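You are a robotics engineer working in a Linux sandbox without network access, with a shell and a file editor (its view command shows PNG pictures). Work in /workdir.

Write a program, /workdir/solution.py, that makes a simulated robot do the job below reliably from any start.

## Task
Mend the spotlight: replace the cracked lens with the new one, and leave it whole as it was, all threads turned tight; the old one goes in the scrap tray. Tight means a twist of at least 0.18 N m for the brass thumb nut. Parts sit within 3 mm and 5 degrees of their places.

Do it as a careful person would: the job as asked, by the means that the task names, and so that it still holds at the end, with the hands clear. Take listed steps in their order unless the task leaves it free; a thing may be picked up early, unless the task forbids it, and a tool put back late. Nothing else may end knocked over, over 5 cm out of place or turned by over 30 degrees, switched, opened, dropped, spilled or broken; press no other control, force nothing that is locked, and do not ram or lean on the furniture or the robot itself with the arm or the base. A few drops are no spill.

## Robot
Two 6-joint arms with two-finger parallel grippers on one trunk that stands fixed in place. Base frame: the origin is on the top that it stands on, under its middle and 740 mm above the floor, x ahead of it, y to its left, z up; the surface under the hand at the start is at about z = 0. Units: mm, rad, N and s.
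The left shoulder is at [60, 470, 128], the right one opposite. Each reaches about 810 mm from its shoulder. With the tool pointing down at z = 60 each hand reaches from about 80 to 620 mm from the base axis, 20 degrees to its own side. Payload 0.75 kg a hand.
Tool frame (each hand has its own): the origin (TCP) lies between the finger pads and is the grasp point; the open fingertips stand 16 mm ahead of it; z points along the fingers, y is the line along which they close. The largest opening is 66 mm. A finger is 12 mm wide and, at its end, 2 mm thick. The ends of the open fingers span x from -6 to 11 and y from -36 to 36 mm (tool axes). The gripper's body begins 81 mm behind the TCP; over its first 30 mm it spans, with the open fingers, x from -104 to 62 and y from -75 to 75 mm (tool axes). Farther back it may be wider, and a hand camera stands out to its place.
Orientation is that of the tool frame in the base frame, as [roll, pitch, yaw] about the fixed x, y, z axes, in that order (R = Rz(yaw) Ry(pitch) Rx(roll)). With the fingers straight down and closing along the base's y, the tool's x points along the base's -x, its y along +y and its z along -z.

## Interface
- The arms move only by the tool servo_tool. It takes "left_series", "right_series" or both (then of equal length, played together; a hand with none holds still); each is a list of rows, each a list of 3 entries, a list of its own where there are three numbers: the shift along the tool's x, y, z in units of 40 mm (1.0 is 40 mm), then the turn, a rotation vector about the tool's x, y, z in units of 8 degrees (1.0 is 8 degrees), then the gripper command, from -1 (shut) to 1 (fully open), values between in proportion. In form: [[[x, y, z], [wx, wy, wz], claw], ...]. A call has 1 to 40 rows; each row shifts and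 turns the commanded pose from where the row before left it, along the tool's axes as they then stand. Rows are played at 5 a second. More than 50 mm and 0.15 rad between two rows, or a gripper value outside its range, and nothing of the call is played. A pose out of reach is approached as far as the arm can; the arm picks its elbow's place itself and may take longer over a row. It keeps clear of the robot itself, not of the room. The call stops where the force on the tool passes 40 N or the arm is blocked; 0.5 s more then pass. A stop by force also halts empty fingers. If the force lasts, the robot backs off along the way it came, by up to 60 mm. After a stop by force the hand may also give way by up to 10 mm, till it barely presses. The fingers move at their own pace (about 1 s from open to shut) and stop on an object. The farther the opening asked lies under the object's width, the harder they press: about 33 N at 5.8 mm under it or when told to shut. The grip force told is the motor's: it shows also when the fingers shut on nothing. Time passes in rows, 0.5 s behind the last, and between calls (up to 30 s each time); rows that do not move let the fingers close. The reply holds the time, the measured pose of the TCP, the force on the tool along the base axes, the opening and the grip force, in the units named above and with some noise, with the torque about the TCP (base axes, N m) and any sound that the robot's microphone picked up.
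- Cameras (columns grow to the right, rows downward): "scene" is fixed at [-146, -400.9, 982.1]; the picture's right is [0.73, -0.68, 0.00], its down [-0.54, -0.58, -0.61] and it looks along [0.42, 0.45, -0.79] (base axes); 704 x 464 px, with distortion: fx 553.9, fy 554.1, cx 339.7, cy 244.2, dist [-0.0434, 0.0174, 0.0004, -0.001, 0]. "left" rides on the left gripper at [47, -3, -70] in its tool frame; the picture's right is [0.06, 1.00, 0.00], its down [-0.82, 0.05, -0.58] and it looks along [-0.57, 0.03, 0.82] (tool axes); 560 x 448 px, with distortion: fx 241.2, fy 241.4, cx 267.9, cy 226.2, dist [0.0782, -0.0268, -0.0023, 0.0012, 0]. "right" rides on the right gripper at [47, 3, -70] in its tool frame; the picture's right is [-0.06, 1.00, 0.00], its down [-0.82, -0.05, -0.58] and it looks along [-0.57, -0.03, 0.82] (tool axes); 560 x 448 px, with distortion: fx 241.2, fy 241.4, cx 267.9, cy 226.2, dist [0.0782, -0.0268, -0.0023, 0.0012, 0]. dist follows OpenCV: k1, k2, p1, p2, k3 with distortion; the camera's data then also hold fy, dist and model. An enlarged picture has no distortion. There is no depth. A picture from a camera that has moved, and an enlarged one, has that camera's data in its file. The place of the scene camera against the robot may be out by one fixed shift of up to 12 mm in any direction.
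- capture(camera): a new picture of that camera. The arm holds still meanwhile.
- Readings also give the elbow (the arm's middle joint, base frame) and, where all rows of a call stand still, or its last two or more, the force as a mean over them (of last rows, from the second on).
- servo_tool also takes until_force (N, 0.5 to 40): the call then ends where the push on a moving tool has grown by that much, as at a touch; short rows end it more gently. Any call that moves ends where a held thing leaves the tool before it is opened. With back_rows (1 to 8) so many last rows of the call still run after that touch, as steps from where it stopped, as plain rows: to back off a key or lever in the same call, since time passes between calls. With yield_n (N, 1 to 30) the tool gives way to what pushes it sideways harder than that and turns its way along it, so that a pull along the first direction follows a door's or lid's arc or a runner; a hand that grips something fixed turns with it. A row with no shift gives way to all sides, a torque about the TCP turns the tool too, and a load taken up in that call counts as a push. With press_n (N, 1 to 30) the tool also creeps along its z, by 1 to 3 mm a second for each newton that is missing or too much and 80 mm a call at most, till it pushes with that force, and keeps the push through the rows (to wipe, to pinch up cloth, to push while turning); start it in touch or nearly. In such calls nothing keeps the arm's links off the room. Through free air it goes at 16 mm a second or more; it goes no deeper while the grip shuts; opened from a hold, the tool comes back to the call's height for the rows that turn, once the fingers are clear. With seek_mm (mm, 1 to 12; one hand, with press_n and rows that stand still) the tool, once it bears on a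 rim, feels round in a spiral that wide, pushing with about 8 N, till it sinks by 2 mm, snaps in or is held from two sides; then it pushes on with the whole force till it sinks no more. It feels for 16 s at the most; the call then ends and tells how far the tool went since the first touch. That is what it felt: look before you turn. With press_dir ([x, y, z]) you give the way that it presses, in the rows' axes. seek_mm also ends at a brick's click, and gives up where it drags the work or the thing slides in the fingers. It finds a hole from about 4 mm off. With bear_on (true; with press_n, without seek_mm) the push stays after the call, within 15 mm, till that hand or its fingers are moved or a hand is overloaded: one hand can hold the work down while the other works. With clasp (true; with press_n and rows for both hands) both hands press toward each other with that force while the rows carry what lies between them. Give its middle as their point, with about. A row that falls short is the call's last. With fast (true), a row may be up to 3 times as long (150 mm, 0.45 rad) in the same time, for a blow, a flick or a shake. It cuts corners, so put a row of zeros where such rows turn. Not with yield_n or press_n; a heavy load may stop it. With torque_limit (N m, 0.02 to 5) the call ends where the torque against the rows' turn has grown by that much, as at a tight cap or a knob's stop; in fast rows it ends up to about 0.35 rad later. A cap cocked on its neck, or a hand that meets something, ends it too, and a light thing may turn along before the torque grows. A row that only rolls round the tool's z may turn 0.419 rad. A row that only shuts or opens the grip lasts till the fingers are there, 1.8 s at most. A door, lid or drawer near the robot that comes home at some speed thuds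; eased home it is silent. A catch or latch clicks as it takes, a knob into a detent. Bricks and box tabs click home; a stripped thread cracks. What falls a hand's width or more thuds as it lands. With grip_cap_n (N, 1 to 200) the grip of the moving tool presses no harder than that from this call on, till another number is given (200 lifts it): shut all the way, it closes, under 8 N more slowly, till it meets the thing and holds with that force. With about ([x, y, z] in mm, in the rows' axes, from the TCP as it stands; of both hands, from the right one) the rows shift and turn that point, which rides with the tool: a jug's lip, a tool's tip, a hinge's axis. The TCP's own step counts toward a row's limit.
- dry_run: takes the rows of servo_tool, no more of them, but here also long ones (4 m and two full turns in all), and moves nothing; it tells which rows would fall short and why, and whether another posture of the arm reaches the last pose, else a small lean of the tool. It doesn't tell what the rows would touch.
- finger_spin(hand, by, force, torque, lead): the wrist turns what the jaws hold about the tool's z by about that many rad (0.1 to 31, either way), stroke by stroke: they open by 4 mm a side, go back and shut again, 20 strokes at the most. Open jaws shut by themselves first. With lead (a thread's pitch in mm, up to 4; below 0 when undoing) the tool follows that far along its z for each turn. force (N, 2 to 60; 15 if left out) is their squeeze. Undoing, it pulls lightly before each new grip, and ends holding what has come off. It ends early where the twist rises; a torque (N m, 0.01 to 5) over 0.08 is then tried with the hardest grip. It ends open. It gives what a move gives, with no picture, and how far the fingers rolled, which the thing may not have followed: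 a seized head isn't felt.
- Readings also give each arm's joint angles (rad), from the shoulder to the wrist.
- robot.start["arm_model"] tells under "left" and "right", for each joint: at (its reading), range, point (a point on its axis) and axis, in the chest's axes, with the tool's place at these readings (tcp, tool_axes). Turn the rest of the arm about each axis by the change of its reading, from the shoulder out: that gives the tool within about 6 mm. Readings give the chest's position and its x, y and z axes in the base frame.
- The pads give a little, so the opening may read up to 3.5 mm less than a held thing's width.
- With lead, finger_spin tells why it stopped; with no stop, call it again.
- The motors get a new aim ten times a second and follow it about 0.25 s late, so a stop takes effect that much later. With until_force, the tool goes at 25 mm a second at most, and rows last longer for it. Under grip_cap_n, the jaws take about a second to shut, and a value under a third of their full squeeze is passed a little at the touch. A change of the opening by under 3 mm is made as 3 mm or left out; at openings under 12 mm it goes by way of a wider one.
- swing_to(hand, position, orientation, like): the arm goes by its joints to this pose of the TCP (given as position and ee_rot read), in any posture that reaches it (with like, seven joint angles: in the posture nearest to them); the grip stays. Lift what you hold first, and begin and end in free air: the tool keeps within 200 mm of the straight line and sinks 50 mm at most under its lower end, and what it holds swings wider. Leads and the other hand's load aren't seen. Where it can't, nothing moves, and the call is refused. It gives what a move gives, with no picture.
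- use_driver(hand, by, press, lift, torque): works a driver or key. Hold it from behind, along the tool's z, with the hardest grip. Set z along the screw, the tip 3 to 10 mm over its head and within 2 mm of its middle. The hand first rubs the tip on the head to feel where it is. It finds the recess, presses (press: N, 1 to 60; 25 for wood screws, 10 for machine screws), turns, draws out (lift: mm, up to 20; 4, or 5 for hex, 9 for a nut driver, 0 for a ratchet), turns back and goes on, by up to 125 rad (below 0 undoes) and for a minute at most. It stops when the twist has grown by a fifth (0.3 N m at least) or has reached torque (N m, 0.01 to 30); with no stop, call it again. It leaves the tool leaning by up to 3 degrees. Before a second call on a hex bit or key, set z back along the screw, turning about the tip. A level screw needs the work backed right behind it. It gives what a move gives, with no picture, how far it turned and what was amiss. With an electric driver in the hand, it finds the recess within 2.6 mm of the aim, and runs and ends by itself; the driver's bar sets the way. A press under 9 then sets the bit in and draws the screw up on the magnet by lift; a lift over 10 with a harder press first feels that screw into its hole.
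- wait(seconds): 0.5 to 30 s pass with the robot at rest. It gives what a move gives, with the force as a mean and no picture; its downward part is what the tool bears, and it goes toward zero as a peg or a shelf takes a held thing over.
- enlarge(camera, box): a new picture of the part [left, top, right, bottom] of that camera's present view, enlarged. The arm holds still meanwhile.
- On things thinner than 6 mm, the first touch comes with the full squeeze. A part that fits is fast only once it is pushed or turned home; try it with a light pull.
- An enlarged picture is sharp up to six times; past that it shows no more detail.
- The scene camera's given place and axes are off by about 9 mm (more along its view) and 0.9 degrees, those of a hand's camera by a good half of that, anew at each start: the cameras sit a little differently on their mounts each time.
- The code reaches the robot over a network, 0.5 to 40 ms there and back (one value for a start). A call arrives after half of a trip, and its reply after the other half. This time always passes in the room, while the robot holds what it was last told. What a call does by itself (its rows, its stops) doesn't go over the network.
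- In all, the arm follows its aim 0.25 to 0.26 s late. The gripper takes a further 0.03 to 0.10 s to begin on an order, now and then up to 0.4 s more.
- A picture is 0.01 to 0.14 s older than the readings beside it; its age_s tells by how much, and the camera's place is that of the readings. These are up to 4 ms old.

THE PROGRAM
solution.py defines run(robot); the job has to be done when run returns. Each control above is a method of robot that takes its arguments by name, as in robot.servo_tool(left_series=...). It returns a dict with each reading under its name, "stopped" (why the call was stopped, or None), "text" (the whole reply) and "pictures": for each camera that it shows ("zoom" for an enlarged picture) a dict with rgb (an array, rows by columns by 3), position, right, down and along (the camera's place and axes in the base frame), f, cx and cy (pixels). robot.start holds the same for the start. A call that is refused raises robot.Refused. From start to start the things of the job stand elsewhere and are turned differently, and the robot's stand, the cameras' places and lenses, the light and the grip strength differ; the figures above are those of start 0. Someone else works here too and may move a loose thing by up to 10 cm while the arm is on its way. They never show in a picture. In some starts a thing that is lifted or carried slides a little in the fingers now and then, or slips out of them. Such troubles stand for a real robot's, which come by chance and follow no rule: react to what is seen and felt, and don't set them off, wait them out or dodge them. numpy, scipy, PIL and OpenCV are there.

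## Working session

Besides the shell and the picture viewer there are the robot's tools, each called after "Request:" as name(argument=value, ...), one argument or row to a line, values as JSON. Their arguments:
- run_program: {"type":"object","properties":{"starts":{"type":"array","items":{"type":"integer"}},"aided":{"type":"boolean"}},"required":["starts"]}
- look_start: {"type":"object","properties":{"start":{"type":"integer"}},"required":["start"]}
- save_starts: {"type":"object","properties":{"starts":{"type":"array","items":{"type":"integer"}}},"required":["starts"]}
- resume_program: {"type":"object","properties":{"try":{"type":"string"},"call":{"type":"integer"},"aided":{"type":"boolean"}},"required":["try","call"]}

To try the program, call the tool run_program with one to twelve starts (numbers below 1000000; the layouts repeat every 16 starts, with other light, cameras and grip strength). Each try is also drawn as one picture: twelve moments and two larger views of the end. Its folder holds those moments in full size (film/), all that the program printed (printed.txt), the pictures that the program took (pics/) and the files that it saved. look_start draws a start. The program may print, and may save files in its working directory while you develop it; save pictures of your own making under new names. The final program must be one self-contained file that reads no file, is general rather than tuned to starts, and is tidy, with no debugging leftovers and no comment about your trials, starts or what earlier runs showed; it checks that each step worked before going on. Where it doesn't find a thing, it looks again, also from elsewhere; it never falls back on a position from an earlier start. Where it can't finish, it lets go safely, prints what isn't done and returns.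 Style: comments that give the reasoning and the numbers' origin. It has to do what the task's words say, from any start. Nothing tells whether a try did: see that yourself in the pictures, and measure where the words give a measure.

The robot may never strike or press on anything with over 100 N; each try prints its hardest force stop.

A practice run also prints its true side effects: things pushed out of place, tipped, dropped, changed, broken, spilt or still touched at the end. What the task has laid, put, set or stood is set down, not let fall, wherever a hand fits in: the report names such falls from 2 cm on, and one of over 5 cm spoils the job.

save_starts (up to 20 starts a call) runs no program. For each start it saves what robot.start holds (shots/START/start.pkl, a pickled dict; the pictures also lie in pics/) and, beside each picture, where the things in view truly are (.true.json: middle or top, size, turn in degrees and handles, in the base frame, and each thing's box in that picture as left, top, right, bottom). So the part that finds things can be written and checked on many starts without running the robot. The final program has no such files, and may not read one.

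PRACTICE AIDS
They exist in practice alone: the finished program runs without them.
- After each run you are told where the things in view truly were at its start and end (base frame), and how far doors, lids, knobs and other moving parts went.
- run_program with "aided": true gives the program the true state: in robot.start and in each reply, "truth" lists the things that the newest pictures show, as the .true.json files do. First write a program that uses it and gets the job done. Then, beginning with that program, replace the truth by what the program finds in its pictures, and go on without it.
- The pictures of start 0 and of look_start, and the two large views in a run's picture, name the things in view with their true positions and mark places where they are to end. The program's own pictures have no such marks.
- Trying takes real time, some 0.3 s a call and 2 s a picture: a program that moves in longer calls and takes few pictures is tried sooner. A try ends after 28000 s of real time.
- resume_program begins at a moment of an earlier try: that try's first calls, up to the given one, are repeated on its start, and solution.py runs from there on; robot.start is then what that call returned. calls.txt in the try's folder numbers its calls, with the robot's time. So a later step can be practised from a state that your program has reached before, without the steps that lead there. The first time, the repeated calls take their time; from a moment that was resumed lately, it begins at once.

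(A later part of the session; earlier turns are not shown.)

```bash
cd /workdir/dev && cat src/g_room.py src/g_turning.py
```

```text
# ---------------------------------------------------------------- free space

MARGIN = 25.        # mm kept from things where there is room: a moving arm is up to 15 mm off its way
NEVER = 100.        # the cost of what can't be done


def hand_spheres(width):
    """Spheres that make up a hand with that opening: x, y, z in the tool frame, the radius, and how high
    the middle has to stay over the table."""
    fingers = [(x, side * (width / 2 + y), z, r) for side in SIDES for x, y, z, r in
               ((3, 2, 12, 5), (1, 5, -4, 9), (-1, 10, -25, 14), (-3, 14, -50, 19), (-3, 18, -70, 20))]
    rail = [(x, y, -98, 17) for x in (-18, 5, 28) for y in (-58, -29, 0, 29, 58)]
    cameras = [(-50, 0, -106, 25), (-80, 0, -106, 25), (-80, 0, -135, 25), (46, 0, -75, 17), (46, 0, -97, 17)]
    spheres = np.array(fingers + rail + cameras + [(0, 0, z, 38) for z in (-135, -170, -HAND)], float)
    return np.c_[spheres, spheres[:, 3] + 3 + .07 * (12 - spheres[:, 2])]       # 4 degrees of doubt


def load_spheres(part, held, height=15.):
    """Points on the outline of a held part, as spheres of no size."""
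    points = apply(held, part.outline[::4])
    return np.c_[points, np.tile((0, height), (len(points), 1))]


def placed(spheres, poses):
    return poses[:, None, :3, 3] + spheres[:, :3] @ poses[:, :3, :3].transpose(0, 2, 1)


class Room:
    """How high things stand on the top. A line of sight that ends on the bare table is free all
    the way; what no picture has shown to be free counts as taken."""

    CELL, FAR = 5., 70.
    TALL = 290.     # nothing on the top is higher than the leaflet's stand

    def __init__(self):
        self.cells = grid(np.arange(-100, 760, self.CELL), np.arange(-680, 620, self.CELL))
        self.forget()

    def forget(self):
        self.heights = np.full(self.cells.shape[:2], self.TALL)

    def carve(self, picture, doubt=1):
        """doubt: the pixels by which the camera's pose may be off."""
        table = ndimage.binary_closing(is_table(picture), iterations=2)       # specks and scratches
        table = ndimage.binary_erosion(table & (picture.free > 0), iterations=doubt + 1)
        for z in (0, 10, 20, 32, 46, 62, 80, 100, 120, 140, 165, 190, 215, 240, 265):
            open_to = self.heights > z
            points = self.cells[open_to] + z * UP
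            free = picture.shows(points) & picture.sample(table, points)
            self.heights[open_to] = np.where(free, z, self.heights[open_to])

    def covered(self, pose, half_x, half_y):
        x, y, _ = np.moveaxis(apply(inv(pose), self.cells + pose[2, 3] * UP), -1, 0)
        return (abs(x) < half_x) & (abs(y) < half_y)

    def lift_out(self, part):
        """Takes a loose part, with the low shadow that it leaves in the pictures, out of the map."""
        near = self.covered(part.pose, *(part.size[:2] / 2 + 20))
        self.heights[near & (self.heights < part.size[2] + 30)] = 0

    def index(self, points):
        cells = np.round((points - self.cells[0, 0]) / self.CELL).astype(int)
        return tuple(np.moveaxis(np.clip(cells, 0, np.array(self.cells.shape[:2] + (79,)) - 1), -1, 0))

    def furnish(self, things):
        """Works out each point's distance to the map and to things, a list of (part, pose)."""
        heights = self.heights.copy()
        for part, pose in things:
            if part.stands(pose):
                heights[self.covered(pose, *(part.size[:2] / 2 + 8))] = 0     # its model is better than the map
        heights = ndimage.grey_opening(heights, 3)      # what is this thin is only a gap between the views
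        for part, pose in things:
            near, sky = np.linalg.norm((self.cells - pose[:3, 3])[..., :2], axis=2) < 110, 1e5
            tops = sky * (1 - first_hit([(part.solids, pose)], pose[:3, 3] + sky * UP, self.cells[near]))
            heights[near] = np.maximum(heights[near], np.round(tops, 1))
            points = apply(pose, part.outline)
            np.maximum.at(heights, self.index(points)[:2], points[:, 2])
        self.level = heights
        flat = np.stack([cv2.distanceTransform((heights <= max(z - self.CELL / 2, 0)).astype(np.uint8), cv2.DIST_L2, 5)
                         for z in np.arange(79) * self.CELL], -1)
        flat = (np.minimum(flat, self.FAR / self.CELL) * self.CELL) ** 2
        squares = flat.copy()
        for k in range(1, int(self.FAR / self.CELL)):
            np.minimum(squares[..., k:], flat[..., :-k] + (k * self.CELL) ** 2, out=squares[..., k:])
        self.distance = np.sqrt(squares) - np.maximum(0, heights[..., None] - np.arange(79) * self.CELL)

    def strangers(self, picture):
        """What a picture shows where the map has the table bare and in view: each patch's points."""
        eye = picture.pose[:3, 3]
        odd = picture.shows(self.cells) & picture.sample(is_object(picture), self.cells)
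        for z in np.arange(0, min(eye[2], self.TALL), 8):
            odd[odd] = self.distance[self.index(self.cells[odd] + (eye - self.cells[odd]) * z / eye[2])] > 6
        labels, count = ndimage.label(ndimage.binary_closing(ndimage.binary_opening(odd, np.ones((2, 2))), iterations=2))
        return [self.cells[labels == k + 1] for k in range(count)]

    def clearance(self, arm, poses, spheres):
        """For each tool pose, the least distance of the hand and the forearm to anything. It falls
        below zero inside things, and also where the pose gets too low or out of reach."""
        poses = np.asarray(poses)
        points = placed(spheres, poses)
        hand = (self.distance[self.index(points)] - spheres[:, 3]).min(1)
        wrist, elbow, _, leeway = arm.posture(poses)
        forearm = self.distance[self.index(np.linspace(wrist, elbow, 10, axis=1)[:, 1:7])].min(1) - 35
        return np.min([hand, forearm, MARGIN + leeway, MARGIN + 8 * (points[..., 2] - spheres[:, 4]).min(1)], axis=0)

    def route(self, arm, goal, spheres):
        """Tool poses to the goal, and the clearance of each, the present pose first.

        A way runs through three corners (x, y, z, roll, lean). Its cost is its length, each mm counting
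        more the farther it comes within the margin of anything. The plain ways, straight or up, across
        and down, are tried first; if the best is tight, the best few are varied at random, ever less.
        """
        def state_of(pose):
            level, roll = rot(-lean_of(pose)) @ pose[:3, :3], arm.roll_at(pose)
            turn = wrap(arm.bearing(pose[:3, 3]) - np.arctan2(-level[0, 1], level[1, 1]) - roll)
            return np.r_[pose[:3, 3], roll + turn, lean_of(pose)[:2]]

        a, b = state_of(arm.tool), state_of(goal)
        sweep = np.array([1, 1, 1, 100, 200, 200])      # mm that the hand's corners go for a unit of each
        low = np.min([a, b, (-np.inf, -np.inf, np.inf, -WOUND, -.25, -.25)], axis=0)
        high = np.max([a, b, (np.inf, np.inf, 370, WOUND, .25, .25)], axis=0)

        def spread(corners, count):
            """Poses at equal steps along each way, and the ways' lengths."""
            ways = np.array([[a, *way, b] for way in corners])
            runs = np.cumsum(np.linalg.norm(np.diff(ways, axis=1, prepend=ways[:, :1]) * sweep, axis=2) + 1e-6, axis=1)
            states = np.vstack([np.array([np.interp(np.linspace(0, run[-1], count), run, c) for c in way.T]).T
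                                for way, run in zip(ways, runs)])
            bearing = np.arctan2(states[:, 1] - arm.shoulder[1], states[:, 0] - arm.shoulder[0])
            turn = (Rotation.from_rotvec(np.pad(states[:, 4:], ((0, 0), (0, 1))))
                    * Rotation.from_rotvec((bearing - states[:, 3])[:, None] * UP))
            poses = np.tile(np.eye(4), (len(states), 1, 1))
            poses[:, :3, :3], poses[:, :3, 3] = turn.as_matrix() @ hand_down(0, 0, 0)[:3, :3], states[:, :3]
            return poses, runs[:, -1]

        def cost(corners):
            poses, lengths = spread(corners, 36)
            tight = np.maximum(0, MARGIN - self.clearance(arm, poses, spheres)).reshape(-1, 36)
            return lengths * (1 + .1 * (tight ** 2).mean(1)), tight.max(1)

        corners = np.array([np.linspace(a, b, 5)[1:4]] * 25)
        corners[1:, 0], corners[1:, 2] = a, b
        corners[1:, :, 2] = np.maximum(corners[1:, :, 2], np.linspace(low[2], high[2], 24)[:, None])
        corners[1::2, 1, 4:] = 0
        costs, tight = cost(corners)
        ends = max(0, MARGIN - self.clearance(arm, [arm.tool, goal], spheres).min())
        chance = np.random.default_rng(0)
        for width in np.geomspace(90, 8, 16) if tight[costs.argmin()] > ends + 4 else ():
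            best = np.argsort(costs)[:10]
            changes = (chance.normal(size=(80, 3, 6)) * (chance.random((80, 3, 1)) < .5)
                       + chance.normal(size=(80, 1, 6)) * (chance.random((80, 1, 1)) < .4))
            varied = np.clip(np.repeat(corners[best], 8, 0) + changes * width * (1, 1, .7, .01, 1e-3, 1e-3), low, high)
            corners, costs, tight = (np.concatenate([old[best], new])
                                     for old, new in zip((corners, costs, tight), (varied, *cost(varied))))
        best = corners[[costs.argmin()]]
        poses = spread(best, int(spread(best, 2)[1][0] / 11.5) + 2)[0]
        return poses, self.clearance(arm, poses, spheres)


# ---------------------------------------------------------------- turning a fallen part upright

PAD = shift(3, 0, 11)       # the middle of the pads' ends in the tool frame


def opening_for(width):
    return min(OPEN, width + 20)


def standoff(part, hold):
    """How far back from a hold the fingertips are 14 mm short of the part."""
    points = apply(inv(hold), part.outline)
    return 17.5 + 14 - points[abs(points[:, 0]) < 20, 2].min()


def strain(tools, taking=False):
    """How awkward tool poses are: about 1 for a lean of 45 degrees, and over NEVER where the hand gets too near
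    the table. When it takes something its camera, which is turned 35 degrees toward -x, should look down."""
    spheres = hand_spheres(OPEN)
    low = (placed(spheres, tools)[..., 2] < spheres[:, 4]).any(1)
    lean, view = (np.degrees(np.arccos(np.clip(-tools[:, 2, :3] @ axis, -1, 1))) for axis in (UP, (-.57, 0, .82)))
    return NEVER * (low | (lean > 65)) + (lean / 45) ** 2 + taking * (view / 75) ** 2


class Turning:
    """The ways to hold a part, as tool poses in its frame. The hand's body lets it lean by 44 degrees one way
    and 53 the other, so a part that lies on its back is set down on its edge in between."""

    def __init__(self, part):
        self.rests = np.array([rest @ turned(z=turn) for rest in part.rests for turn in (0, 180)])
        ways = []
        for rank, (pinch, width) in enumerate(part.pinches):
            spheres = hand_spheres(opening_for(width))
            for turn, angle, flip in itertools.product((0, 180), range(0, 360, 10), (0, 180)):
                hold = turned(z=turn) @ pinch @ turned(y=angle) @ turned(z=flip) @ inv(PAD)
                if (cdist(apply(hold, spheres[:, :3]), part.outline).min(1) > spheres[:, 3] - 1.5).all():
                    ways.append((hold, width, rank))
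        self.holds, self.widths, ranks = map(np.array, zip(*ways))
        laying, taking = (np.array([strain(rest @ self.holds, flag) for rest in self.rests]) for flag in (False, True))
        # From each rest the cheapest way to upright is worked out backward. A new grip counts 3.
        self.left_to_do = np.where(self.rests[:, 2, 2] > .99, 0, NEVER)
        for _ in range(4):
            self.after = (laying + self.left_to_do[:, None]).min(0) + .15 * ranks
            self.left_to_do = np.minimum(self.left_to_do, 3 + (taking + self.after).min(1))
        self.next_hold = self.holds[(taking + self.after).argmin(1)]
```

```bash
cd /workdir/dev && cat src/h_job.py
```

```text
# ---------------------------------------------------------------- looking round

def corners_of(half_x, half_y):
    return np.array(list(itertools.product((-half_x, half_x), (-half_y, half_y), (0,))))


class Bench:
    """What is where, and how the hands get there."""

    def __init__(self, robot):
        self.robot, self.room = robot, Room()
        self.right, self.left = Arm(robot, 'right'), Arm(robot, 'left')
        self.body = Part('spotlight', BODY, (85, 169, 200), oblong(42.5, 75), DECK_Z)
        self.tray = Part('scrap tray', TRAY, (120, 150, 30), oblong(60, 75), 30, is_red)
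        # The fingertips are 17.5 mm ahead of the TCP. They end 5 mm above a nut's foot, 4 mm above the
        # lens's seat, 5 mm below the retainer's plate and half way down the shade's short flaps.
        # The tipped poses are the faces of each part's convex hull.
        across, through = turned(z=90), turned(x=90)
        self.old_lens, self.new_lens = (
            Part(name, LENS, (52, 52, 18), disc(26), 18, width=52, grip_z=27.5, seat=shift(z=DECK_Z),
                 depth=SEAT_TOP - DECK_Z, tipped=[turned(y=turn) for turn in turns],
                 pinches=[(shift(z=z), 52) for z in (12, 6)])
            for name, turns in (('cracked lens', [90]), ('new lens', [90, 180])))      # scrap may lie on its back
        self.new_lens.seated = False
        self.retainer = Part('retainer', RETAINER, (56, 146, 23), oblong(27.75, 73.1, 21), 23, width=55.5,
                             grip_z=30.5, grip_yaw=np.pi / 2, seat=shift(z=DECK_Z), depth=STUD_TOP - DECK_Z,
                             tipped=[turned(y=90), turned(x=90), turned(x=180)],
                             pinches=[(shift(0, 0, 19.5) @ across, 55.5), (shift(0, 57, 11.5) @ across, 55.5)]
                             + [(shift(x, 57, 11.5) @ through, 23) for x in (-13, 13)])
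        self.shade = Part('shade', SHADE, (76, 146, 53), oblong(27.9, 73.1, 22), 4, width=56, grip_z=31,
                          grip_yaw=0., seat=shift(z=SHADE_Z), depth=STUD_TOP - SHADE_Z,
                          tipped=[turned(y=78.2), turned(x=132.6), turned(x=180)],
                          pinches=[(shift(z=20), 56), (shift(0, 52, 3) @ across, 56)]
                          + [(shift(x, 57, 2) @ through, 4) for x in (-15, 15)])
        self.nuts = [Part(name, NUT, (26, 26, 17), disc(13), 17, is_brass, width=26, grip_z=22.5,
                          seat=shift(0, side * STUD_Y, NUT_Z), depth=STUD_TOP - THREAD_TOP,
                          tipped=[turned(y=50), turned(y=90), turned(y=180)],
                          pinches=[(shift(z=z), 26) for z in (11.5, 14, 6.5)])
                     for name, side in (('right nut', -1), ('left nut', 1))]
        self.parts = [self.old_lens, self.new_lens, self.retainer, self.shade, *self.nuts]
        self.found = False

    @property
    def spot(self):
        return self.right.spot

    def stack(self, spot, without=None):
        """The spotlight as it is put together just now."""
        return [(BODY, spot)] + [(part.solids, spot @ part.seat) for part in self.parts
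                                 if part.seated and part is not without]

    def known(self):
        """Each thing whose place is known, with its pose."""
        things = [(part, part.pose) for part in self.parts + [self.tray] if part.pose is not None]
        if self.found:
            things += [(self.body, self.spot)] + [(part, self.spot @ part.seat) for part in self.parts if part.seated]
        return things

    def furnish(self, without=None):
        self.room.furnish([(part, pose) for part, pose in self.known() if part is not without])

    def spheres(self, arm):
        hand = hand_spheres(arm.width)
        return np.vstack([hand, load_spheres(arm.load, arm.load.held)]) if arm.load else hand

    def travel(self, arm, goal):
        other = self.left if arm is self.right else self.right
        if np.linalg.norm(gap(other.tool, other.home)[:3]) > 60 and goal is not arm.home:
            self.travel(other, other.home)
        self.furnish()
        now, higher = self.room.clearance(arm, [arm.tool, raised(arm.tool, 30)], self.spheres(arm))
        if now < min(10, higher - 5):       # out of a tight spot before it starts to turn
            log('  rise first', round(now), round(higher))  #D
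            arm.rise(arm.height + 30)
        poses, clear = self.room.route(arm, goal, self.spheres(arm))
        log('  travel', arm.side, arm.tool[:3, 3], '->', goal[:3, 3], 'roll', round(arm.roll_at(goal), 2), 'n', len(poses), 'top', round(max(p[2, 3] for p in poses)), 'min', round(clear.min()), np.round(clear[::2]).astype(int).tolist())  #D
        if clear[-1] < 0 or clear.min() < min(5, clear[0] - 3, clear[-1] - 3):
            raise Mishap(f'the {arm.side} hand has no free way')
        # Where it is tight the arm goes slowly, so as not to cut corners.
        arm.go([pose for i, pose in enumerate(poses[1:], 1)
                if clear[max(0, i - 2):i + 3].min() < 16 or (len(poses) - i) % 2])

    def view_from(self, arm, place, z, turn=0., short=0.):
        """Takes the hand to height z, as nearly over a place, or so many mm short of it along the
        camera's view, as reach and obstacles allow."""
        self.furnish()
        bearing, far = arm.bearing(place), np.linalg.norm(place[:2] - arm.shoulder[:2])
        out = np.array([np.cos(bearing), np.sin(bearing)])
        # Kept short of the place, the camera has to face it more squarely.
        choices = [(back + up, arm.rolled((*(arm.shoulder[:2] + (max(far, 200) - back) * out), z + up),
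                                          turn * np.interp(back, (40, 120), (1, .35))) @ shift(x=short))
                   for back in range(0, 400, 20) for up in (0, 30, 60, 90)]
        clear = self.room.clearance(arm, [pose for _, pose in choices], self.spheres(arm))
        costs = [cost + NEVER * 100 * (not arm.reaches(pose)) for cost, pose in choices]
        best = np.argmin(costs + 30 * np.maximum(0, MARGIN - clear))
        if clear[best] > 5 and arm.reaches(choices[best][1]):
            self.travel(arm, choices[best][1])

    def scene(self):
        picture = Picture(self.robot.capture(camera='scene')['pictures']['scene'])
        picture.tint = chroma(picture) - table_chroma(picture)
        return self.align(picture) if self.found else picture

    def align(self, picture):
        """Sets a camera's pose right by the spotlight."""
        pivot = apply(self.spot, SPOT_PIVOT)
        fit = fit_things(picture, self.stack(self.spot), pivot, six(3., .3), span=30)
        log('scene', fit, apply(fit.motion, pivot) - pivot)  #D
        keep('scene', picture, things=self.stack(fit.motion @ self.spot))  #D
        if fit.score > .35:
            picture.pose = inv(fit.motion) @ picture.pose
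        return picture

    def hunt(self, arm, hints, z, recognise, short=0.):
        """Looks over each hinted place, then all over the top, till recognise(picture) gives something."""
        tour = [np.array([x, y * np.sign(arm.shoulder[1])])
                for x, y in ((250, 300), (450, 400), (450, 150), (330, -80), (160, 0), (160, 200))]
        views = [(hint, turn) for hint in hints for turn in (0., 1.5)] + [(place, 0.) for place in tour]
        for place, turn in views:
            self.view_from(arm, place, z, turn, short)
            found = recognise(arm.look())
            if found is not None:
                return found
        return None

    # -- the spotlight

    def nut_pairs(self, picture):
        """Poses of the spotlight that two bright nut heads, the studs' distance apart, speak for."""
        head = Part('nut', NUT, (26, 26, 17), disc(13), 17, is_bright)
        heads = [found for found in outline_search(picture, head, NUT_Z, (300, -50), 400) if found[0] > .5]
        pairs = []
        for (first, a), (second, b) in itertools.combinations(heads, 2):
            way = b[:2, 3] - a[:2, 3]
            if abs(np.linalg.norm(way) - 2 * STUD_Y) < 18:
                pairs.append((min(first, second),
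                              upright(*(a[:2, 3] + way / 2), 0, wrap(np.arctan2(-way[0], way[1]), np.pi))))
        return [pose for _, pose in best_of(pairs, 4)], [pose for _, pose in heads]

    def recognise_spotlight(self, picture):
        # The leaflet shows nuts too; only the real thing has all its edges in the right places.
        for pose in self.nut_pairs(picture)[0]:
            fit = fit_things(picture, self.stack(pose), apply(pose, SPOT_PIVOT), six(10., 5.), WIDE[1:])
            log('candidate', pose[:2, 3], fit)  #D
            if fit.score > .45:
                return picture, fit.motion @ pose, fit
        return None

    def sight(self, arm, rough=False):
        """Measures the spotlight from where the hand is, and learns the arm's errors from that."""
        seen = arm.spot
        if rough:       # an arm that doesn't know its errors yet may have it 10 degrees (45 px) off
            seen = fit_things(arm.look(), self.stack(seen), apply(seen, SPOT_PIVOT), six(15., 5.), WIDE[1:],
                              span=45).motion @ seen
        picture = arm.look(apply(seen, corners_of(42, 78) + [[DECK_Z * UP], [200 * UP]]).reshape(-1, 3), 12)
        fit = fit_things(picture, self.stack(seen), apply(seen, SPOT_PIVOT), six(5., 3.) if rough else six(3., 1.5),
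                         WIDE[2:] if rough else NARROW, span=15)
        seen = fit.motion @ seen
        log('sight', arm.side, fit, gap(arm.spot @ shift(*SPOT_PIVOT), seen @ shift(*SPOT_PIVOT)) * KK)  #D
        keep('sight', picture, things=self.stack(seen))  #D
        if fit.score > .45:
            arm.learn(picture, seen @ shift(*SPOT_PIVOT), fit, True)
        return fit.score > .45

    def calibrate(self, arm):
        """Sightings with the wrist rolled far apart tell the joints' errors from the camera's.
        Gives the pictures that it took on the way."""
        own_side = np.sign(arm.shoulder[1])
        for x, y in ((-90, 200), (-160, 90), (60, 250), (-100, 380)):       # the fingers show best over bare table
            self.view_from(arm, apply(self.spot, (x, y * own_side, 0)), 270)
            if arm.learn_fingers():
                break
        else:
            raise Trouble(f"the {arm.side} hand's camera doesn't show the fingers")
        pictures, good = [arm.view, arm.look()], 0
        for y, z, turn in ((0, 270, 0.), (-30, 260, 1.), (20, 250, -1.2), (-55, 240, -2.6), (45, 235, 2.2), (0, 290, -.4)):
            self.view_from(arm, apply(arm.spot, (0, y, 0)), z, turn)
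            good += self.sight(arm, rough=good < 3)
            pictures.append(arm.look())
        log('errors', arm.errors[:6] / DEG, arm.errors[6:10] * 1e3, arm.errors[10:16] * KK, arm.spot[:2, 3], yaw_of(arm.spot) / DEG)  #D
        if good < 3:
            raise Trouble(f"the {arm.side} hand's camera doesn't get a clear view of the spotlight")
        arm.adopt(self.spot)
        return [arm.place(picture) for picture in pictures]

    def find_spotlight(self, scene):
        arm = self.right
        self.room.carve(scene, doubt=8)
        self.room.carve(arm.view, doubt=12)
        found = self.recognise_spotlight(arm.view)
        if found is None:
            hints = self.nut_pairs(scene)[0][:1] + self.nut_pairs(arm.view)[1][:2]
            found = self.hunt(arm, [pose[:2, 3] for pose in hints], 290, self.recognise_spotlight)
        if found is None:
            raise Trouble('the spotlight is nowhere to be seen')
        picture, seen, fit = found
        arm.spot_guess = upright(*apply(seen, SPOT_PIVOT)[:2], 0, yaw_of(seen))
        arm.learn(picture, seen @ shift(*SPOT_PIVOT), fit, True)
        self.found = True

    def survey(self):
        """Finds the spotlight, the tray and the new lens, and maps what else stands about."""
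        arm, scene = self.right, self.scene()
        if not self.found:
            self.find_spotlight(scene)
        pictures = self.calibrate(arm)
        pictures += [self.align(scene), self.scene()]
        self.room.forget()
        for picture in pictures:
            self.room.carve(picture)
        for part in (self.tray, self.new_lens):
            finds = [found for picture in pictures for found in outline_search(picture, part, 0, (300, -50), 450)[:1]]
            score, part.pose = max(finds, key=lambda found: found[0], default=(0, None))
            log('survey', part.name, round(score, 2), None if part.pose is None else part.pose[:2, 3])  #D
            if score < .8 and part is self.tray:
                self.find_tray()
            elif score < .8:
                part.lose(part.pose)
                self.search(part)
            self.room.lift_out(part)

    # -- loose things

    def in_tray(self, points):
        return self.tray.face(*apply(inv(self.tray.pose), points).T[:2])

    def sits(self, part, pose, high):
        """Whether a pose is that of the part's seat, or up to so many mm above it."""
        off = gap(self.spot @ part.seat, pose)
        return (np.hypot(*off[:2]) < 3 and -4 < off[2] < high and tilt_of(pose) < 5
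                and (part.round or abs(wrap(off[5], np.pi)) < 5 * DEG))

    def find_tray(self):
        """Looks whether the tray is where it was, and finds it if it isn't."""
        def recognise(picture):
            self.room.carve(picture, doubt=2)
            for score, pose in outline_search(picture, self.tray, 0, arm.tool[:2, 3], 330)[:1]:
                in_view = picture.shows(apply(pose, grid(np.linspace(-60, 60, 9), np.linspace(-75, 75, 9), 30)))
                log('  tray', round(score, 2), round(in_view.mean(), 2), pose[:2, 3])  #D
                if score > .58 * max(in_view.mean(), .5):
                    return pose
            return None

        arm = self.right
        pose = self.hunt(arm, [] if self.tray.pose is None else [self.tray.pose[:2, 3]], 180, recognise)
        if pose is None:
            raise Trouble('the scrap tray is nowhere to be seen')
        self.tray.pose = pose

    def judge(self, picture, part, pose, others):
        """A part's pose as it was fitted, turned over if need be; None if what is seen is the other lens.
        A nut's head looks the same both ways up, and only its foot tells. So does a lens's outline, but only
        its top has rings, and the cracked one is brown."""
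        if part.solids is NUT:
            ways = [pose, pose @ shift(z=23) @ turned(y=180)]       # the head stays where it is
            fits = [fit_things(picture, [(NUT, way)], part.centre(way), six(2., 2.), WIDE[2:], others) for way in ways]
            log('  judge', fits)  #D
            # The foot's edges are brass on brass and faint, so it also counts how many edges are explained.
            same, other = (fit.score * fit.count ** .85 for fit in fits)
            return fits[1].motion @ ways[1] if other > same else pose
        eye, over = apply(inv(pose), picture.pose[:3, 3]) - 9 * UP, shift(z=18) @ turned(y=180)
        if part.solids is not LENS or abs(eye[2]) < .5 * np.linalg.norm(eye):
            return pose
        face = pose if eye[2] > 0 else pose @ over

        def colour(z, r):
            return np.log(np.median(picture.sample(picture.smooth, apply(face, around(0, 0, z, r, .7)[:, :3])), 0) + 3)

        # The rings make the brightness ripple by 10 %; the brown glass has 35 % less blue than the rim.
        glass = np.array([colour(16, r) for r in np.arange(5, 18, .25)])
        ripple = np.std(glass[:, 1] - ndimage.gaussian_filter1d(glass[:, 1], 4, mode='nearest'))
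        _, green, blue = glass.mean(0) - colour(18, 24)
        log('  judge', round(ripple, 3), round(blue - green, 2))  #D
        if (blue - green < -.22) != (part is self.old_lens):
            return None
        return pose if part is self.old_lens else face if ripple > .015 else face @ over

    def identify(self, picture, part, guesses, span, sigma):
        """The pose of a part that a close picture shows within span mm of one of the guesses, or None."""
        others = [(other.solids, pose) for other, pose in self.known()]
        for other, pose in self.known():
            if other.solids is part.solids:
                picture.hide(apply(pose, other.outline))
        eye, slid = picture.pose[:3, 3], []
        for guess in guesses:
            centre = part.centre(guess)
            motion, votes = slide_search(picture, edges_in_view(picture, [(part.solids, guess)], others),
                                         int(span * picture.f[0] / np.linalg.norm(centre - eye)))
            way = picture.on_level(picture.project(apply(motion, centre)), centre[2])[0] - centre
            slid.append((votes, shift(*way) @ guess))
        found = []
        info = []  #D
        for _, guess in best_of(slid, 14 + len(slid) // 50):
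            seen = guess
            for reaches in (WIDE, WIDE[2:]):
                fit = fit_things(picture, [(part.solids, seen)], part.centre(seen), sigma, reaches, others)
                seen = fit.motion @ seen
            # A wrong way up may match as well, but then it floats or is sunk into what it lies on.
            off = np.r_[part.bottom(seen) - part.bottom(guess), np.linalg.norm(gap(guess, seen)[3:5])]
            found.append((fit.score * min(1, fit.count / 50) - .01 * ((off / sigma[2:4]) ** 2).sum(), seen))
            info.append((round(float(found[-1][0]), 2), fit.count, round(tilt_of(guess)), np.round(off * (1, 57.3), 1).tolist()))  #D
        score, seen = best_of(found, 1)[0]
        log('  identify', part.name, len(guesses), sorted(info)[::-1][:4], part.centre(seen), round(tilt_of(seen)))  #D
        keep('identify ' + part.name, picture, things=[(part.solids, seen)], others=others, guesses=guesses, span=span, sigma=sigma)  #D
        return self.judge(picture, part, seen, others) if score > .56 else None

    def patches(self, picture, part):
        """The patches of a picture that may be a missing part, each as the points of the table that it hides."""
        self.furnish(without=self.tray)
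        area = np.prod(np.sort(part.size)[1:]) / Room.CELL ** 2
        patches = [patch for patch in self.room.strangers(picture) if .12 * area < len(patch) < 6 * area]
        # Beside other things the map is of no help, but the part's outline may be.
        was = picture.pose[:3, 3] if part.last is None else part.last[:3, 3]
        for score, pose in outline_search(picture, part, 0, was[:2], 350)[:4]:
            patch = picture.on_level(picture.project(apply(pose, part.outline)), 0)
            taken = [other.mean(0) for other in patches] + [picture.on_level(picture.project(
                other.centre(at)), 0)[0] for other, at in self.known() if other is not self.tray]
            if score > .6 and cdist([patch.mean(0)], taken).min() > part.radius:
                patches.append(patch)
        return sorted(patches, key=lambda patch: np.linalg.norm(patch.mean(0) - was))[:3]

    def on_table(self, arm, picture, part):
        """The pose of a part that lies any way up on the table or in the tray, or None."""
        eye, around_it = picture.pose[:3, 3], (.4 * part.radius + 12) * np.r_[np.eye(3), -np.eye(3)]

        def behind(patch, poses):
            """Shifts each pose so that the part hides that patch."""
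            corners = np.array([part.corners(pose) for pose in poses]) - eye
            scale = -eye[2] / np.minimum(corners[..., 2:], -20)
            ways = (patch.mean(0) - eye - (corners * scale).mean(1)) / scale.mean(1)
            return [shift(*way[:2]) @ pose for way, pose in zip(ways, poses)]

        for rank, patch in enumerate(self.patches(picture, part)):
            floor = TRAY_FLOOR * self.in_tray(patch.mean(0))
            close = arm.look((patch[:, None] + around_it).reshape(-1, 3), 5)
            seen = self.identify(close, part, behind(patch, raised(part.lies(), floor)), .4 * part.radius + 6,
                                 six((4, 4, 2), (2, 2, 6)))
            if seen is None and rank == 0:
                seen = self.identify(close, part, behind(patch, raised(part.leans(), 4)), .7 * part.radius + 6, six(7., 8.))
            if seen is not None:
                return seen
        return None

    def on_spotlight(self, part):
        """The pose of a part that lies in its seat, has caught above it or lies beside it, or None."""
        arm = self.right
        for turn, askew in ((0., 24), (1.4, 88)):
            self.view_from(arm, self.spot[:3, 3], 255, turn)
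            picture = self.align(arm.look(apply(self.spot, corners_of(55, 90) + [[DECK_Z * UP], [190 * UP]]).reshape(-1, 3)))
            # The rings and straight edges that belong there must not be taken for the part's.
            for edge in edges_in_view(picture, self.stack(self.spot)):
                picture.hide(edge[:3] + np.outer((-2.5, 2.5), edge[3:]))
            if self.old_lens.seated or self.new_lens.seated:
                picture.hide(apply(self.spot, around(0, 0, DECK_Z + 16, 22, 5)[:, :3]))
            picture.free = cv2.erode(picture.free, np.ones((5, 5)))
            if part.round:
                guesses = [raised(part.seat, part.depth)] + list(raised(part.lies(), max(part.seat[2, 3], SEAT_TOP)))
                guesses += list(raised(part.rests, DECK_Z))
            else:
                # It lies flat, or has one end up on a stud, or hangs on both with one side down.
                lifts = ((0, 0, 0), (1, 0, 0), (.5, 12, 0), (.7, 24, 0), (.5, 0, 17), (1, 0, 34), (.8, 10, 20), (.8, -10, 20))
                guesses = [raised(part.seat, share * part.depth) @ turned(z=yaw) @ turned(side * x, side * y)
                           for yaw in range(-askew, askew + 1, 8) for share, x, y in lifts
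                           for side in (SIDES if x or y else (1,))]
            seen = self.identify(picture, part, self.spot @ guesses, 75 if part.round else 30, six(6., 6.))
            if seen is not None:
                return seen
        return None

    def search(self, part):
        """Finds a part that has gone missing."""
        last = part.last
        if last is not None and last[2, 3] > 100 and np.linalg.norm((last - self.spot)[:2, 3]) < 150:
            part.pose = self.on_spotlight(part)
        if part.pose is None:
            hints = [] if last is None else [last[:2, 3]]
            hints += [patch.mean(0)[:2] for patch in self.patches(self.scene(), part)]
            arms = [arm for arm in (self.right, self.left) if arm.sightings]
            for arm in sorted(arms, key=lambda arm: hints and np.linalg.norm(hints[0] - arm.shoulder[:2])):
                part.pose = self.hunt(arm, hints, 210, lambda picture: self.on_table(arm, picture, part), 50)
                if part.pose is not None:
                    break
            else:
                raise Trouble(f'the {part.name} is nowhere to be seen')
        if not part.round and last is not None:     # most likely it has the same end forward
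            part.pose = min((part.pose @ turned(z=turn) for turn in (0, 180)),
                            key=lambda pose: np.linalg.norm(gap(last, pose)[3:]))
        if self.sits(part, part.pose, 9 if part in self.nuts else 4):      # a nut may rest on top of the thread
            part.pose, part.seated = None, True
```

```bash
cd /workdir/dev && sed -n 1,260p src/i_work.py
```

```text
# ---------------------------------------------------------------- the work

STROKE = 2 * WOUND
LEAD = PITCH / (2 * np.pi)      # mm that a nut moves for each rad
RUN = THREAD_TOP - NUT_Z        # mm of thread that a nut has to run
TWIST = .28     # N m beyond the wrist's friction: well over the 0.18 asked, below the 0.5 at which the pads slip
NUT_OPENING = 34.       # any wider, the fingers would meet the shade's flaps as they go round a nut

Move = collections.namedtuple('Move', 'cost room arm part pose hold width')


class Job(Bench):

    def __init__(self, robot):
        super().__init__(robot)
        self.turning = {part: Turning(part) for part in self.parts}

    # -- taking things

    def room_for(self, arm, tools, width):
        """The clearance of the open hand at each of these poses and on its way in."""
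        spheres = hand_spheres(opening_for(width))
        return np.min([self.room.clearance(arm, backed(tools, back), spheres) for back in (0, 35, 65)], axis=0)

    def fitting_hold(self, part):
        """The right hand's best hold on a standing part that is to be fitted: (its room, the hold)."""
        yaws = np.arange(24) * 15 * DEG if part.round else part.grip_yaw + np.array([0, np.pi])
        # On a lens it may lean a little, about the fingertips and so that the pads stay upright.
        ways = list(itertools.product(yaws, (0, -12, 12) if part.solids is LENS else (0,)))
        holds = np.array([hand_down(0, 0, part.grip_z, yaw) @ shift(z=14) @ turned(y=lean) @ shift(z=-14)
                          for yaw, lean in ways])
        self.furnish(without=part)
        room = self.room_for(self.right, part.pose @ holds, part.width)
        # A long part is better put back with the same end forward.
        costs = [25 * (lean != 0) + 30 * (not part.round and yaw != yaws[0]) for yaw, lean in ways]
        best = np.argmin(costs + abs(self.right.posture(part.pose @ holds)[2]) + 3 * np.maximum(0, 22 - room))
        log('  grip', part.name, 'room', round(room[best]), 'roll', round(self.right.roll_at(part.pose @ holds[best]), 2), 'lean', ways[best][1])  #D
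        return room[best], holds[best]

    def moving_hold(self, arm, part):
        """A hand's best hold on a part, however it lies, for getting it upright and into the open."""
        ways, choices = self.turning[part], []
        self.furnish(without=part)
        for turn in range(0, 180, 15) if part.round else (0,):
            pose = part.pose @ turned(z=turn)
            tools, room = pose @ ways.holds, np.zeros(len(ways.holds))
            for width in set(ways.widths):
                room[ways.widths == width] = self.room_for(arm, tools[ways.widths == width], width)
            costs = strain(raised(tools, 1.5), True) + ways.after + np.maximum(0, 22 - room) / 5 + NEVER * (room <= 0)
            best = costs.argmin()
            choices.append(Move(costs[best], room[best], arm, part, pose, ways.holds[best], ways.widths[best]))
        return min(choices, key=lambda move: move.cost)

    def best_move(self, part):
        """The right hand has the first choice, as the left one must bring the part over afterward."""
        return min((self.moving_hold(arm, part) for arm in (self.right, self.left)),
                   key=lambda move: move.cost + 2 * (move.arm is self.left))

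    def neighbours(self, part):
        """The loose parts that lie within a hand's width of a part, the nearest first."""
        gaps = [(cdist(apply(other.pose, other.outline), apply(part.pose, part.outline)).min(), other)
                for other in self.parts if other is not part and other.pose is not None
                and not (other is self.old_lens and self.in_tray(other.pose[:3, 3]))]
        return [other for apart, other in sorted(gaps, key=lambda entry: entry[0]) if apart < 75]

    def measure(self, arm, part, pose, sigma, others=(), variants=()):
        """A close look at a part that should be at a pose, or else near one of its variants:
        where it is, or None."""
        picture = arm.look(part.corners(pose), 15)
        away = part.middle(pose) - picture.pose[:3, 3]

        def fit_from(start, span=0):
            fit = fit_things(picture, [(part.solids, start)], part.middle(start), sigma, WIDE[1:], others, span)
            return fit.score, fit.motion @ start

        # Rings that lie close together can be taken for each other, so the fit sets out from several distances.
        starts = [shift(*(away * mm / np.linalg.norm(away))) @ pose for mm in (0, 3.5, -3.5, 7, -7)]
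        fits = [fit_from(start) for start in starts[:3 if part.round else 1]]
        if best_of(fits, 1)[0][0] < .65:
            fits += [fit_from(start, 70) for start in (*starts, *variants)]
            fits += [fit_from(seen) for _, seen in best_of(fits, 6)]
        score, seen = best_of(fits, 1)[0]
        log('  measure', part.name, round(score, 2), len(fits), gap(pose @ shift(z=part.face_z), seen @ shift(z=part.face_z)) * KK)  #D
        keep('measure ' + part.name, picture, things=[(part.solids, seen)], others=others, guess=pose)  #D
        return self.judge(picture, part, seen, others) if score > .52 else None

    def confirm(self, arm, part, pose, sigma):
        """Where exactly a part is that should be at a pose."""
        seen = self.measure(arm, part, pose, sigma, self.stack(self.spot, without=part))
        if seen is None:
            part.lose(pose)
            raise Mishap(f'the {part.name} is not where it was')
        if seen[:3, 2] @ pose[:3, 2] < 0:
            part.pose, part.seated = seen, False
            raise Mishap(f'the {part.name} lies the other way up')
        return seen

    def shut_on(self, arm, part, width):
        arm.grip(0)
        arm.gripped = arm.width
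        if not max(width - 4.5, 1) < arm.width < width + 3.5:       # the pads give by up to 3.5 mm
            raise Mishap(f'the fingers missed the {part.name}')

    def grasp(self, arm, part, pose, hold, width, sigma):
        """From behind a hold: a last look, then in and shut."""
        arm.glide(backed(pose @ hold, standoff(part, hold)), (.8, 1.))
        seen = self.confirm(arm, part, pose, sigma)
        miss = arm.glide(seen @ hold)
        log('  at grip', miss * KK)  #D
        if arm.sink(arm.height + miss[2] + 1.5):
            raise Mishap(f'something keeps the fingers off the {part.name}')
        self.shut_on(arm, part, width)
        log('  shut', part.name, arm.width, arm.tool[:3, 3])  #D
        arm.load, part.held = part, inv(arm.tool) @ seen
        part.held[1, 3] -= (part.held @ hold)[1, 3]         # the fingers have centred it
        part.pose, part.seated = None, False

    def pick(self, arm, part, hold, width):
        """Takes a loose part. Someone may move it, so it is looked at twice on the way in."""
        arm.grip(opening_for(width))
        self.furnish()
        hovers = [backed(part.pose @ hold, standoff(part, hold) + more) for more in (55, 35, 10)]
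        self.travel(arm, hovers[np.minimum(self.room.clearance(arm, hovers, self.spheres(arm)), 15).argmax()])
        part.pose = self.confirm(arm, part, part.pose, six(5., (1., 1., 4.)))
        on_spotlight = part.bottom(part.pose) > 100
        self.grasp(arm, part, part.pose, hold, width, six(3., (.7, .7, 2.)))
        arm.rise(arm.height + (65 if on_spotlight else 35))     # it may be on a stud

    def take_off(self, part):
        """Lifts a part straight off the spotlight."""
        arm = self.right
        arm.grip(OPEN)
        hold = hand_down(0, 0, part.grip_z, part.grip_yaw or 0.)
        self.travel(arm, raised(self.spot @ part.seat @ hold, 45))
        self.sight(arm)
        self.grasp(arm, part, self.spot @ part.seat, hold, part.width, six(1.5, (.3, .3, .7)))
        arm.rise(arm.height + part.depth + 25, 4.)

    def make_ready(self, part):
        """Empties the hands, and sees to it that a loose part stands upright where the right hand can take it."""
        for _ in range(9):
            for arm in (self.left, self.right):
                if arm.load:
                    self.lay_down(arm)
            if part.pose is None and not part.seated:
                self.search(part)
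            if part.seated:
                return
            part.settle()
            fine = part.stands(part.pose) and (part is self.old_lens or not self.in_tray(part.pose[:3, 3]))
            room = self.fitting_hold(part)[0] if fine else -np.inf
            if room > 8:
                return
            move = self.best_move(part)
            if room > 0 and move.room < room + 4:
                return
            for other in self.neighbours(part):     # what is in the way goes first
                move = move if move.cost < NEVER else self.best_move(other)
            log('  move', move.part.name, move.arm.side, 'cost', round(move.cost, 1), 'room', round(move.room), 'tilt', round(tilt_of(move.pose)), 'lean', lean_of(move.pose @ move.hold)[:2] / DEG, 'pinch', (move.hold @ PAD)[:3, 3], move.width)  #D
            if move.cost >= NEVER:
                part.lose(part.pose)        # it may have been seen wrong
                raise Mishap(f'neither hand can get at the {part.name}')
            if move.arm.sightings:
                move.part.pose = move.pose
                self.pick(move.arm, move.part, move.hold, move.width)
            else:
                move.arm.spot_guess = self.spot
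                for picture in self.calibrate(move.arm):
                    self.room.carve(picture)
        raise Mishap(f"the {part.name} won't stand upright")

    def take(self, part):
        """Gets a part into the right hand, from wherever it is."""
        self.make_ready(part)
        if not part.seated:
            self.pick(self.right, part, self.fitting_hold(part)[1], part.width)
        elif part in self.nuts:
            self.unscrew(part)
        else:
            self.take_off(part)

    def check_hold(self, arm):
        """A part may slide or swing between the pads, so its place in them is measured anew. True if it was seen."""
        part, pads, pose = arm.load, arm.tool @ PAD, arm.tool @ arm.load.held
        slides = [pads @ shift(z=mm) @ turned(y=turn) @ inv(pads) @ pose
                  for turn in range(-40, 41, 8) for mm in range(-4, 18, 3)]
        seen = self.measure(arm, part, pose, six(2., 1.), variants=slides)
        if seen is not None:
            part.held = inv(arm.tool) @ seen
        log('  held', part.held[:3, 3], 'tilt', round(180 - tilt_of(part.held), 1), 'w', arm.width)  #D
        return seen is not None

    # -- putting them down

    def let_go(self, arm, opening):
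        arm.nudge(3 * UP)       # only takes the push off
        arm.load = None
        arm.grip(opening)

    def set_down(self, arm, pose):
        part = arm.load
        self.travel(arm, raised(pose @ inv(part.held), 40))
        unsure = 0 if self.check_hold(arm) else 14      # mm that it may have slid unseen
        goal = pose @ inv(part.held)
        if np.linalg.norm(gap(arm.tool, goal)[3:]) > 12 * DEG:      # the room for that hasn't been checked
            raise Mishap(f'the {part.name} has swung round in the fingers')
        doubt = 7 + unsure + (180 - tilt_of(goal)) / 10      # the arm's errors were learnt with the fingers down
        arm.glide(raised(goal, doubt - 1), (.7, 1.))
        if not arm.sink(goal[2, 3] - 5 - doubt) or arm.height > goal[2, 3] + doubt:
            self.room.heights[self.room.covered(pose, 15, 15)] = 30     # so that another place is tried
            raise Mishap(f'the {part.name} finds no footing there')
        log('  down', part.name, gap(goal, arm.tool) * KK, 'tilt', round(tilt_of(pose)))  #D
        part.pose = moved(pose, gap(pose, arm.tool @ part.held) * (1, 1, 0, 0, 0, 1))
        self.let_go(arm, opening_for(arm.gripped))
        arm.nudge(-max(45, standoff(part, inv(part.held))) * arm.tool[:3, 2], 8.)

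    def free_place(self, arm, rest, places, wish, taker=None, next_hold=None):
        """The best pose for the held part to lie in, as in rest but at one of the places and turned about.
        It leaves room for the hand that is to take it next, and for the fingers round other loose parts."""
        part = arm.load
        self.furnish()
        spheres = np.vstack([hand_spheres(opening_for(arm.gripped)), load_spheres(part, part.held, 0)])
        places = places[self.room.distance[self.room.index(places)] > part.size.min() / 2 + 10]
        places = places[np.argsort(np.linalg.norm(places[:, :2] - wish[:2], axis=1))[:400]]
        costs = np.linalg.norm(places[:, :2] - wish[:2], axis=1)
        for other in self.parts:
            if other.pose is not None:
                apart = np.linalg.norm((places - other.pose[:3, 3])[:, :2], axis=1) - other.radius - part.radius
                costs += 3 * np.maximum(0, 35 - apart)
        choices = []
        for yaw in range(0, 360, 15) if len(places) else ():
            poses = np.array([turned(z=yaw) @ rest] * len(places))
            poses[:, :3, 3] += places - part.centre(poses[0]) * (1, 1, 0)
            tools = raised(poses @ inv(part.held), 2)
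            clear = np.min([self.room.clearance(arm, raised(tools, up), spheres) for up in (0, 40)], axis=0)
            total = costs + 12 * np.maximum(0, MARGIN - clear) + 15 * abs(arm.posture(tools)[2]) + 1e4 * (clear < 5)
            if taker:
                total += 10 * np.clip(MARGIN - self.room_for(taker, poses @ next_hold, part.width), 0, 60)
            choices.append((total.min(), clear[total.argmin()], poses[total.argmin()]))
        _, clear, pose = min(choices, key=lambda choice: choice[0], default=(0, 0, None))
        if clear < 5:
            raise Mishap(f'there is no room for the {part.name}')
        log('  place for', part.name, pose[:3, 3], 'tilt', round(tilt_of(pose)), 'lean', lean_of(pose @ inv(part.held))[:2] / DEG, 'clear', round(clear), 'cost', round(_))  #D
        return pose

    def lay_down(self, arm):
        """Sets the held part down on the bare table, upright or else in the way that leads there soonest."""
        part, ways = arm.load, self.turning[arm.load]
        hold = inv(part.held)
        way = np.argmin(strain(raised(ways.rests @ hold, 3)) + ways.left_to_do)
        if ways.left_to_do[way]:
            taker, next_hold = arm, ways.next_hold[way]
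        else:
            yaw = np.arctan2(-hold[0, 1], hold[1, 1]) if part.round else part.grip_yaw
            taker, next_hold = self.right, hand_down(0, 0, part.grip_z, yaw)
        wish = apply(self.spot, (-90, -190, 0) if arm is self.right else (-130, 90, 0))
        places = grid(np.arange(100, 560, 15), np.arange(-560, 400, 15)).reshape(-1, 3)
        places = places[~self.in_tray(places)]
```

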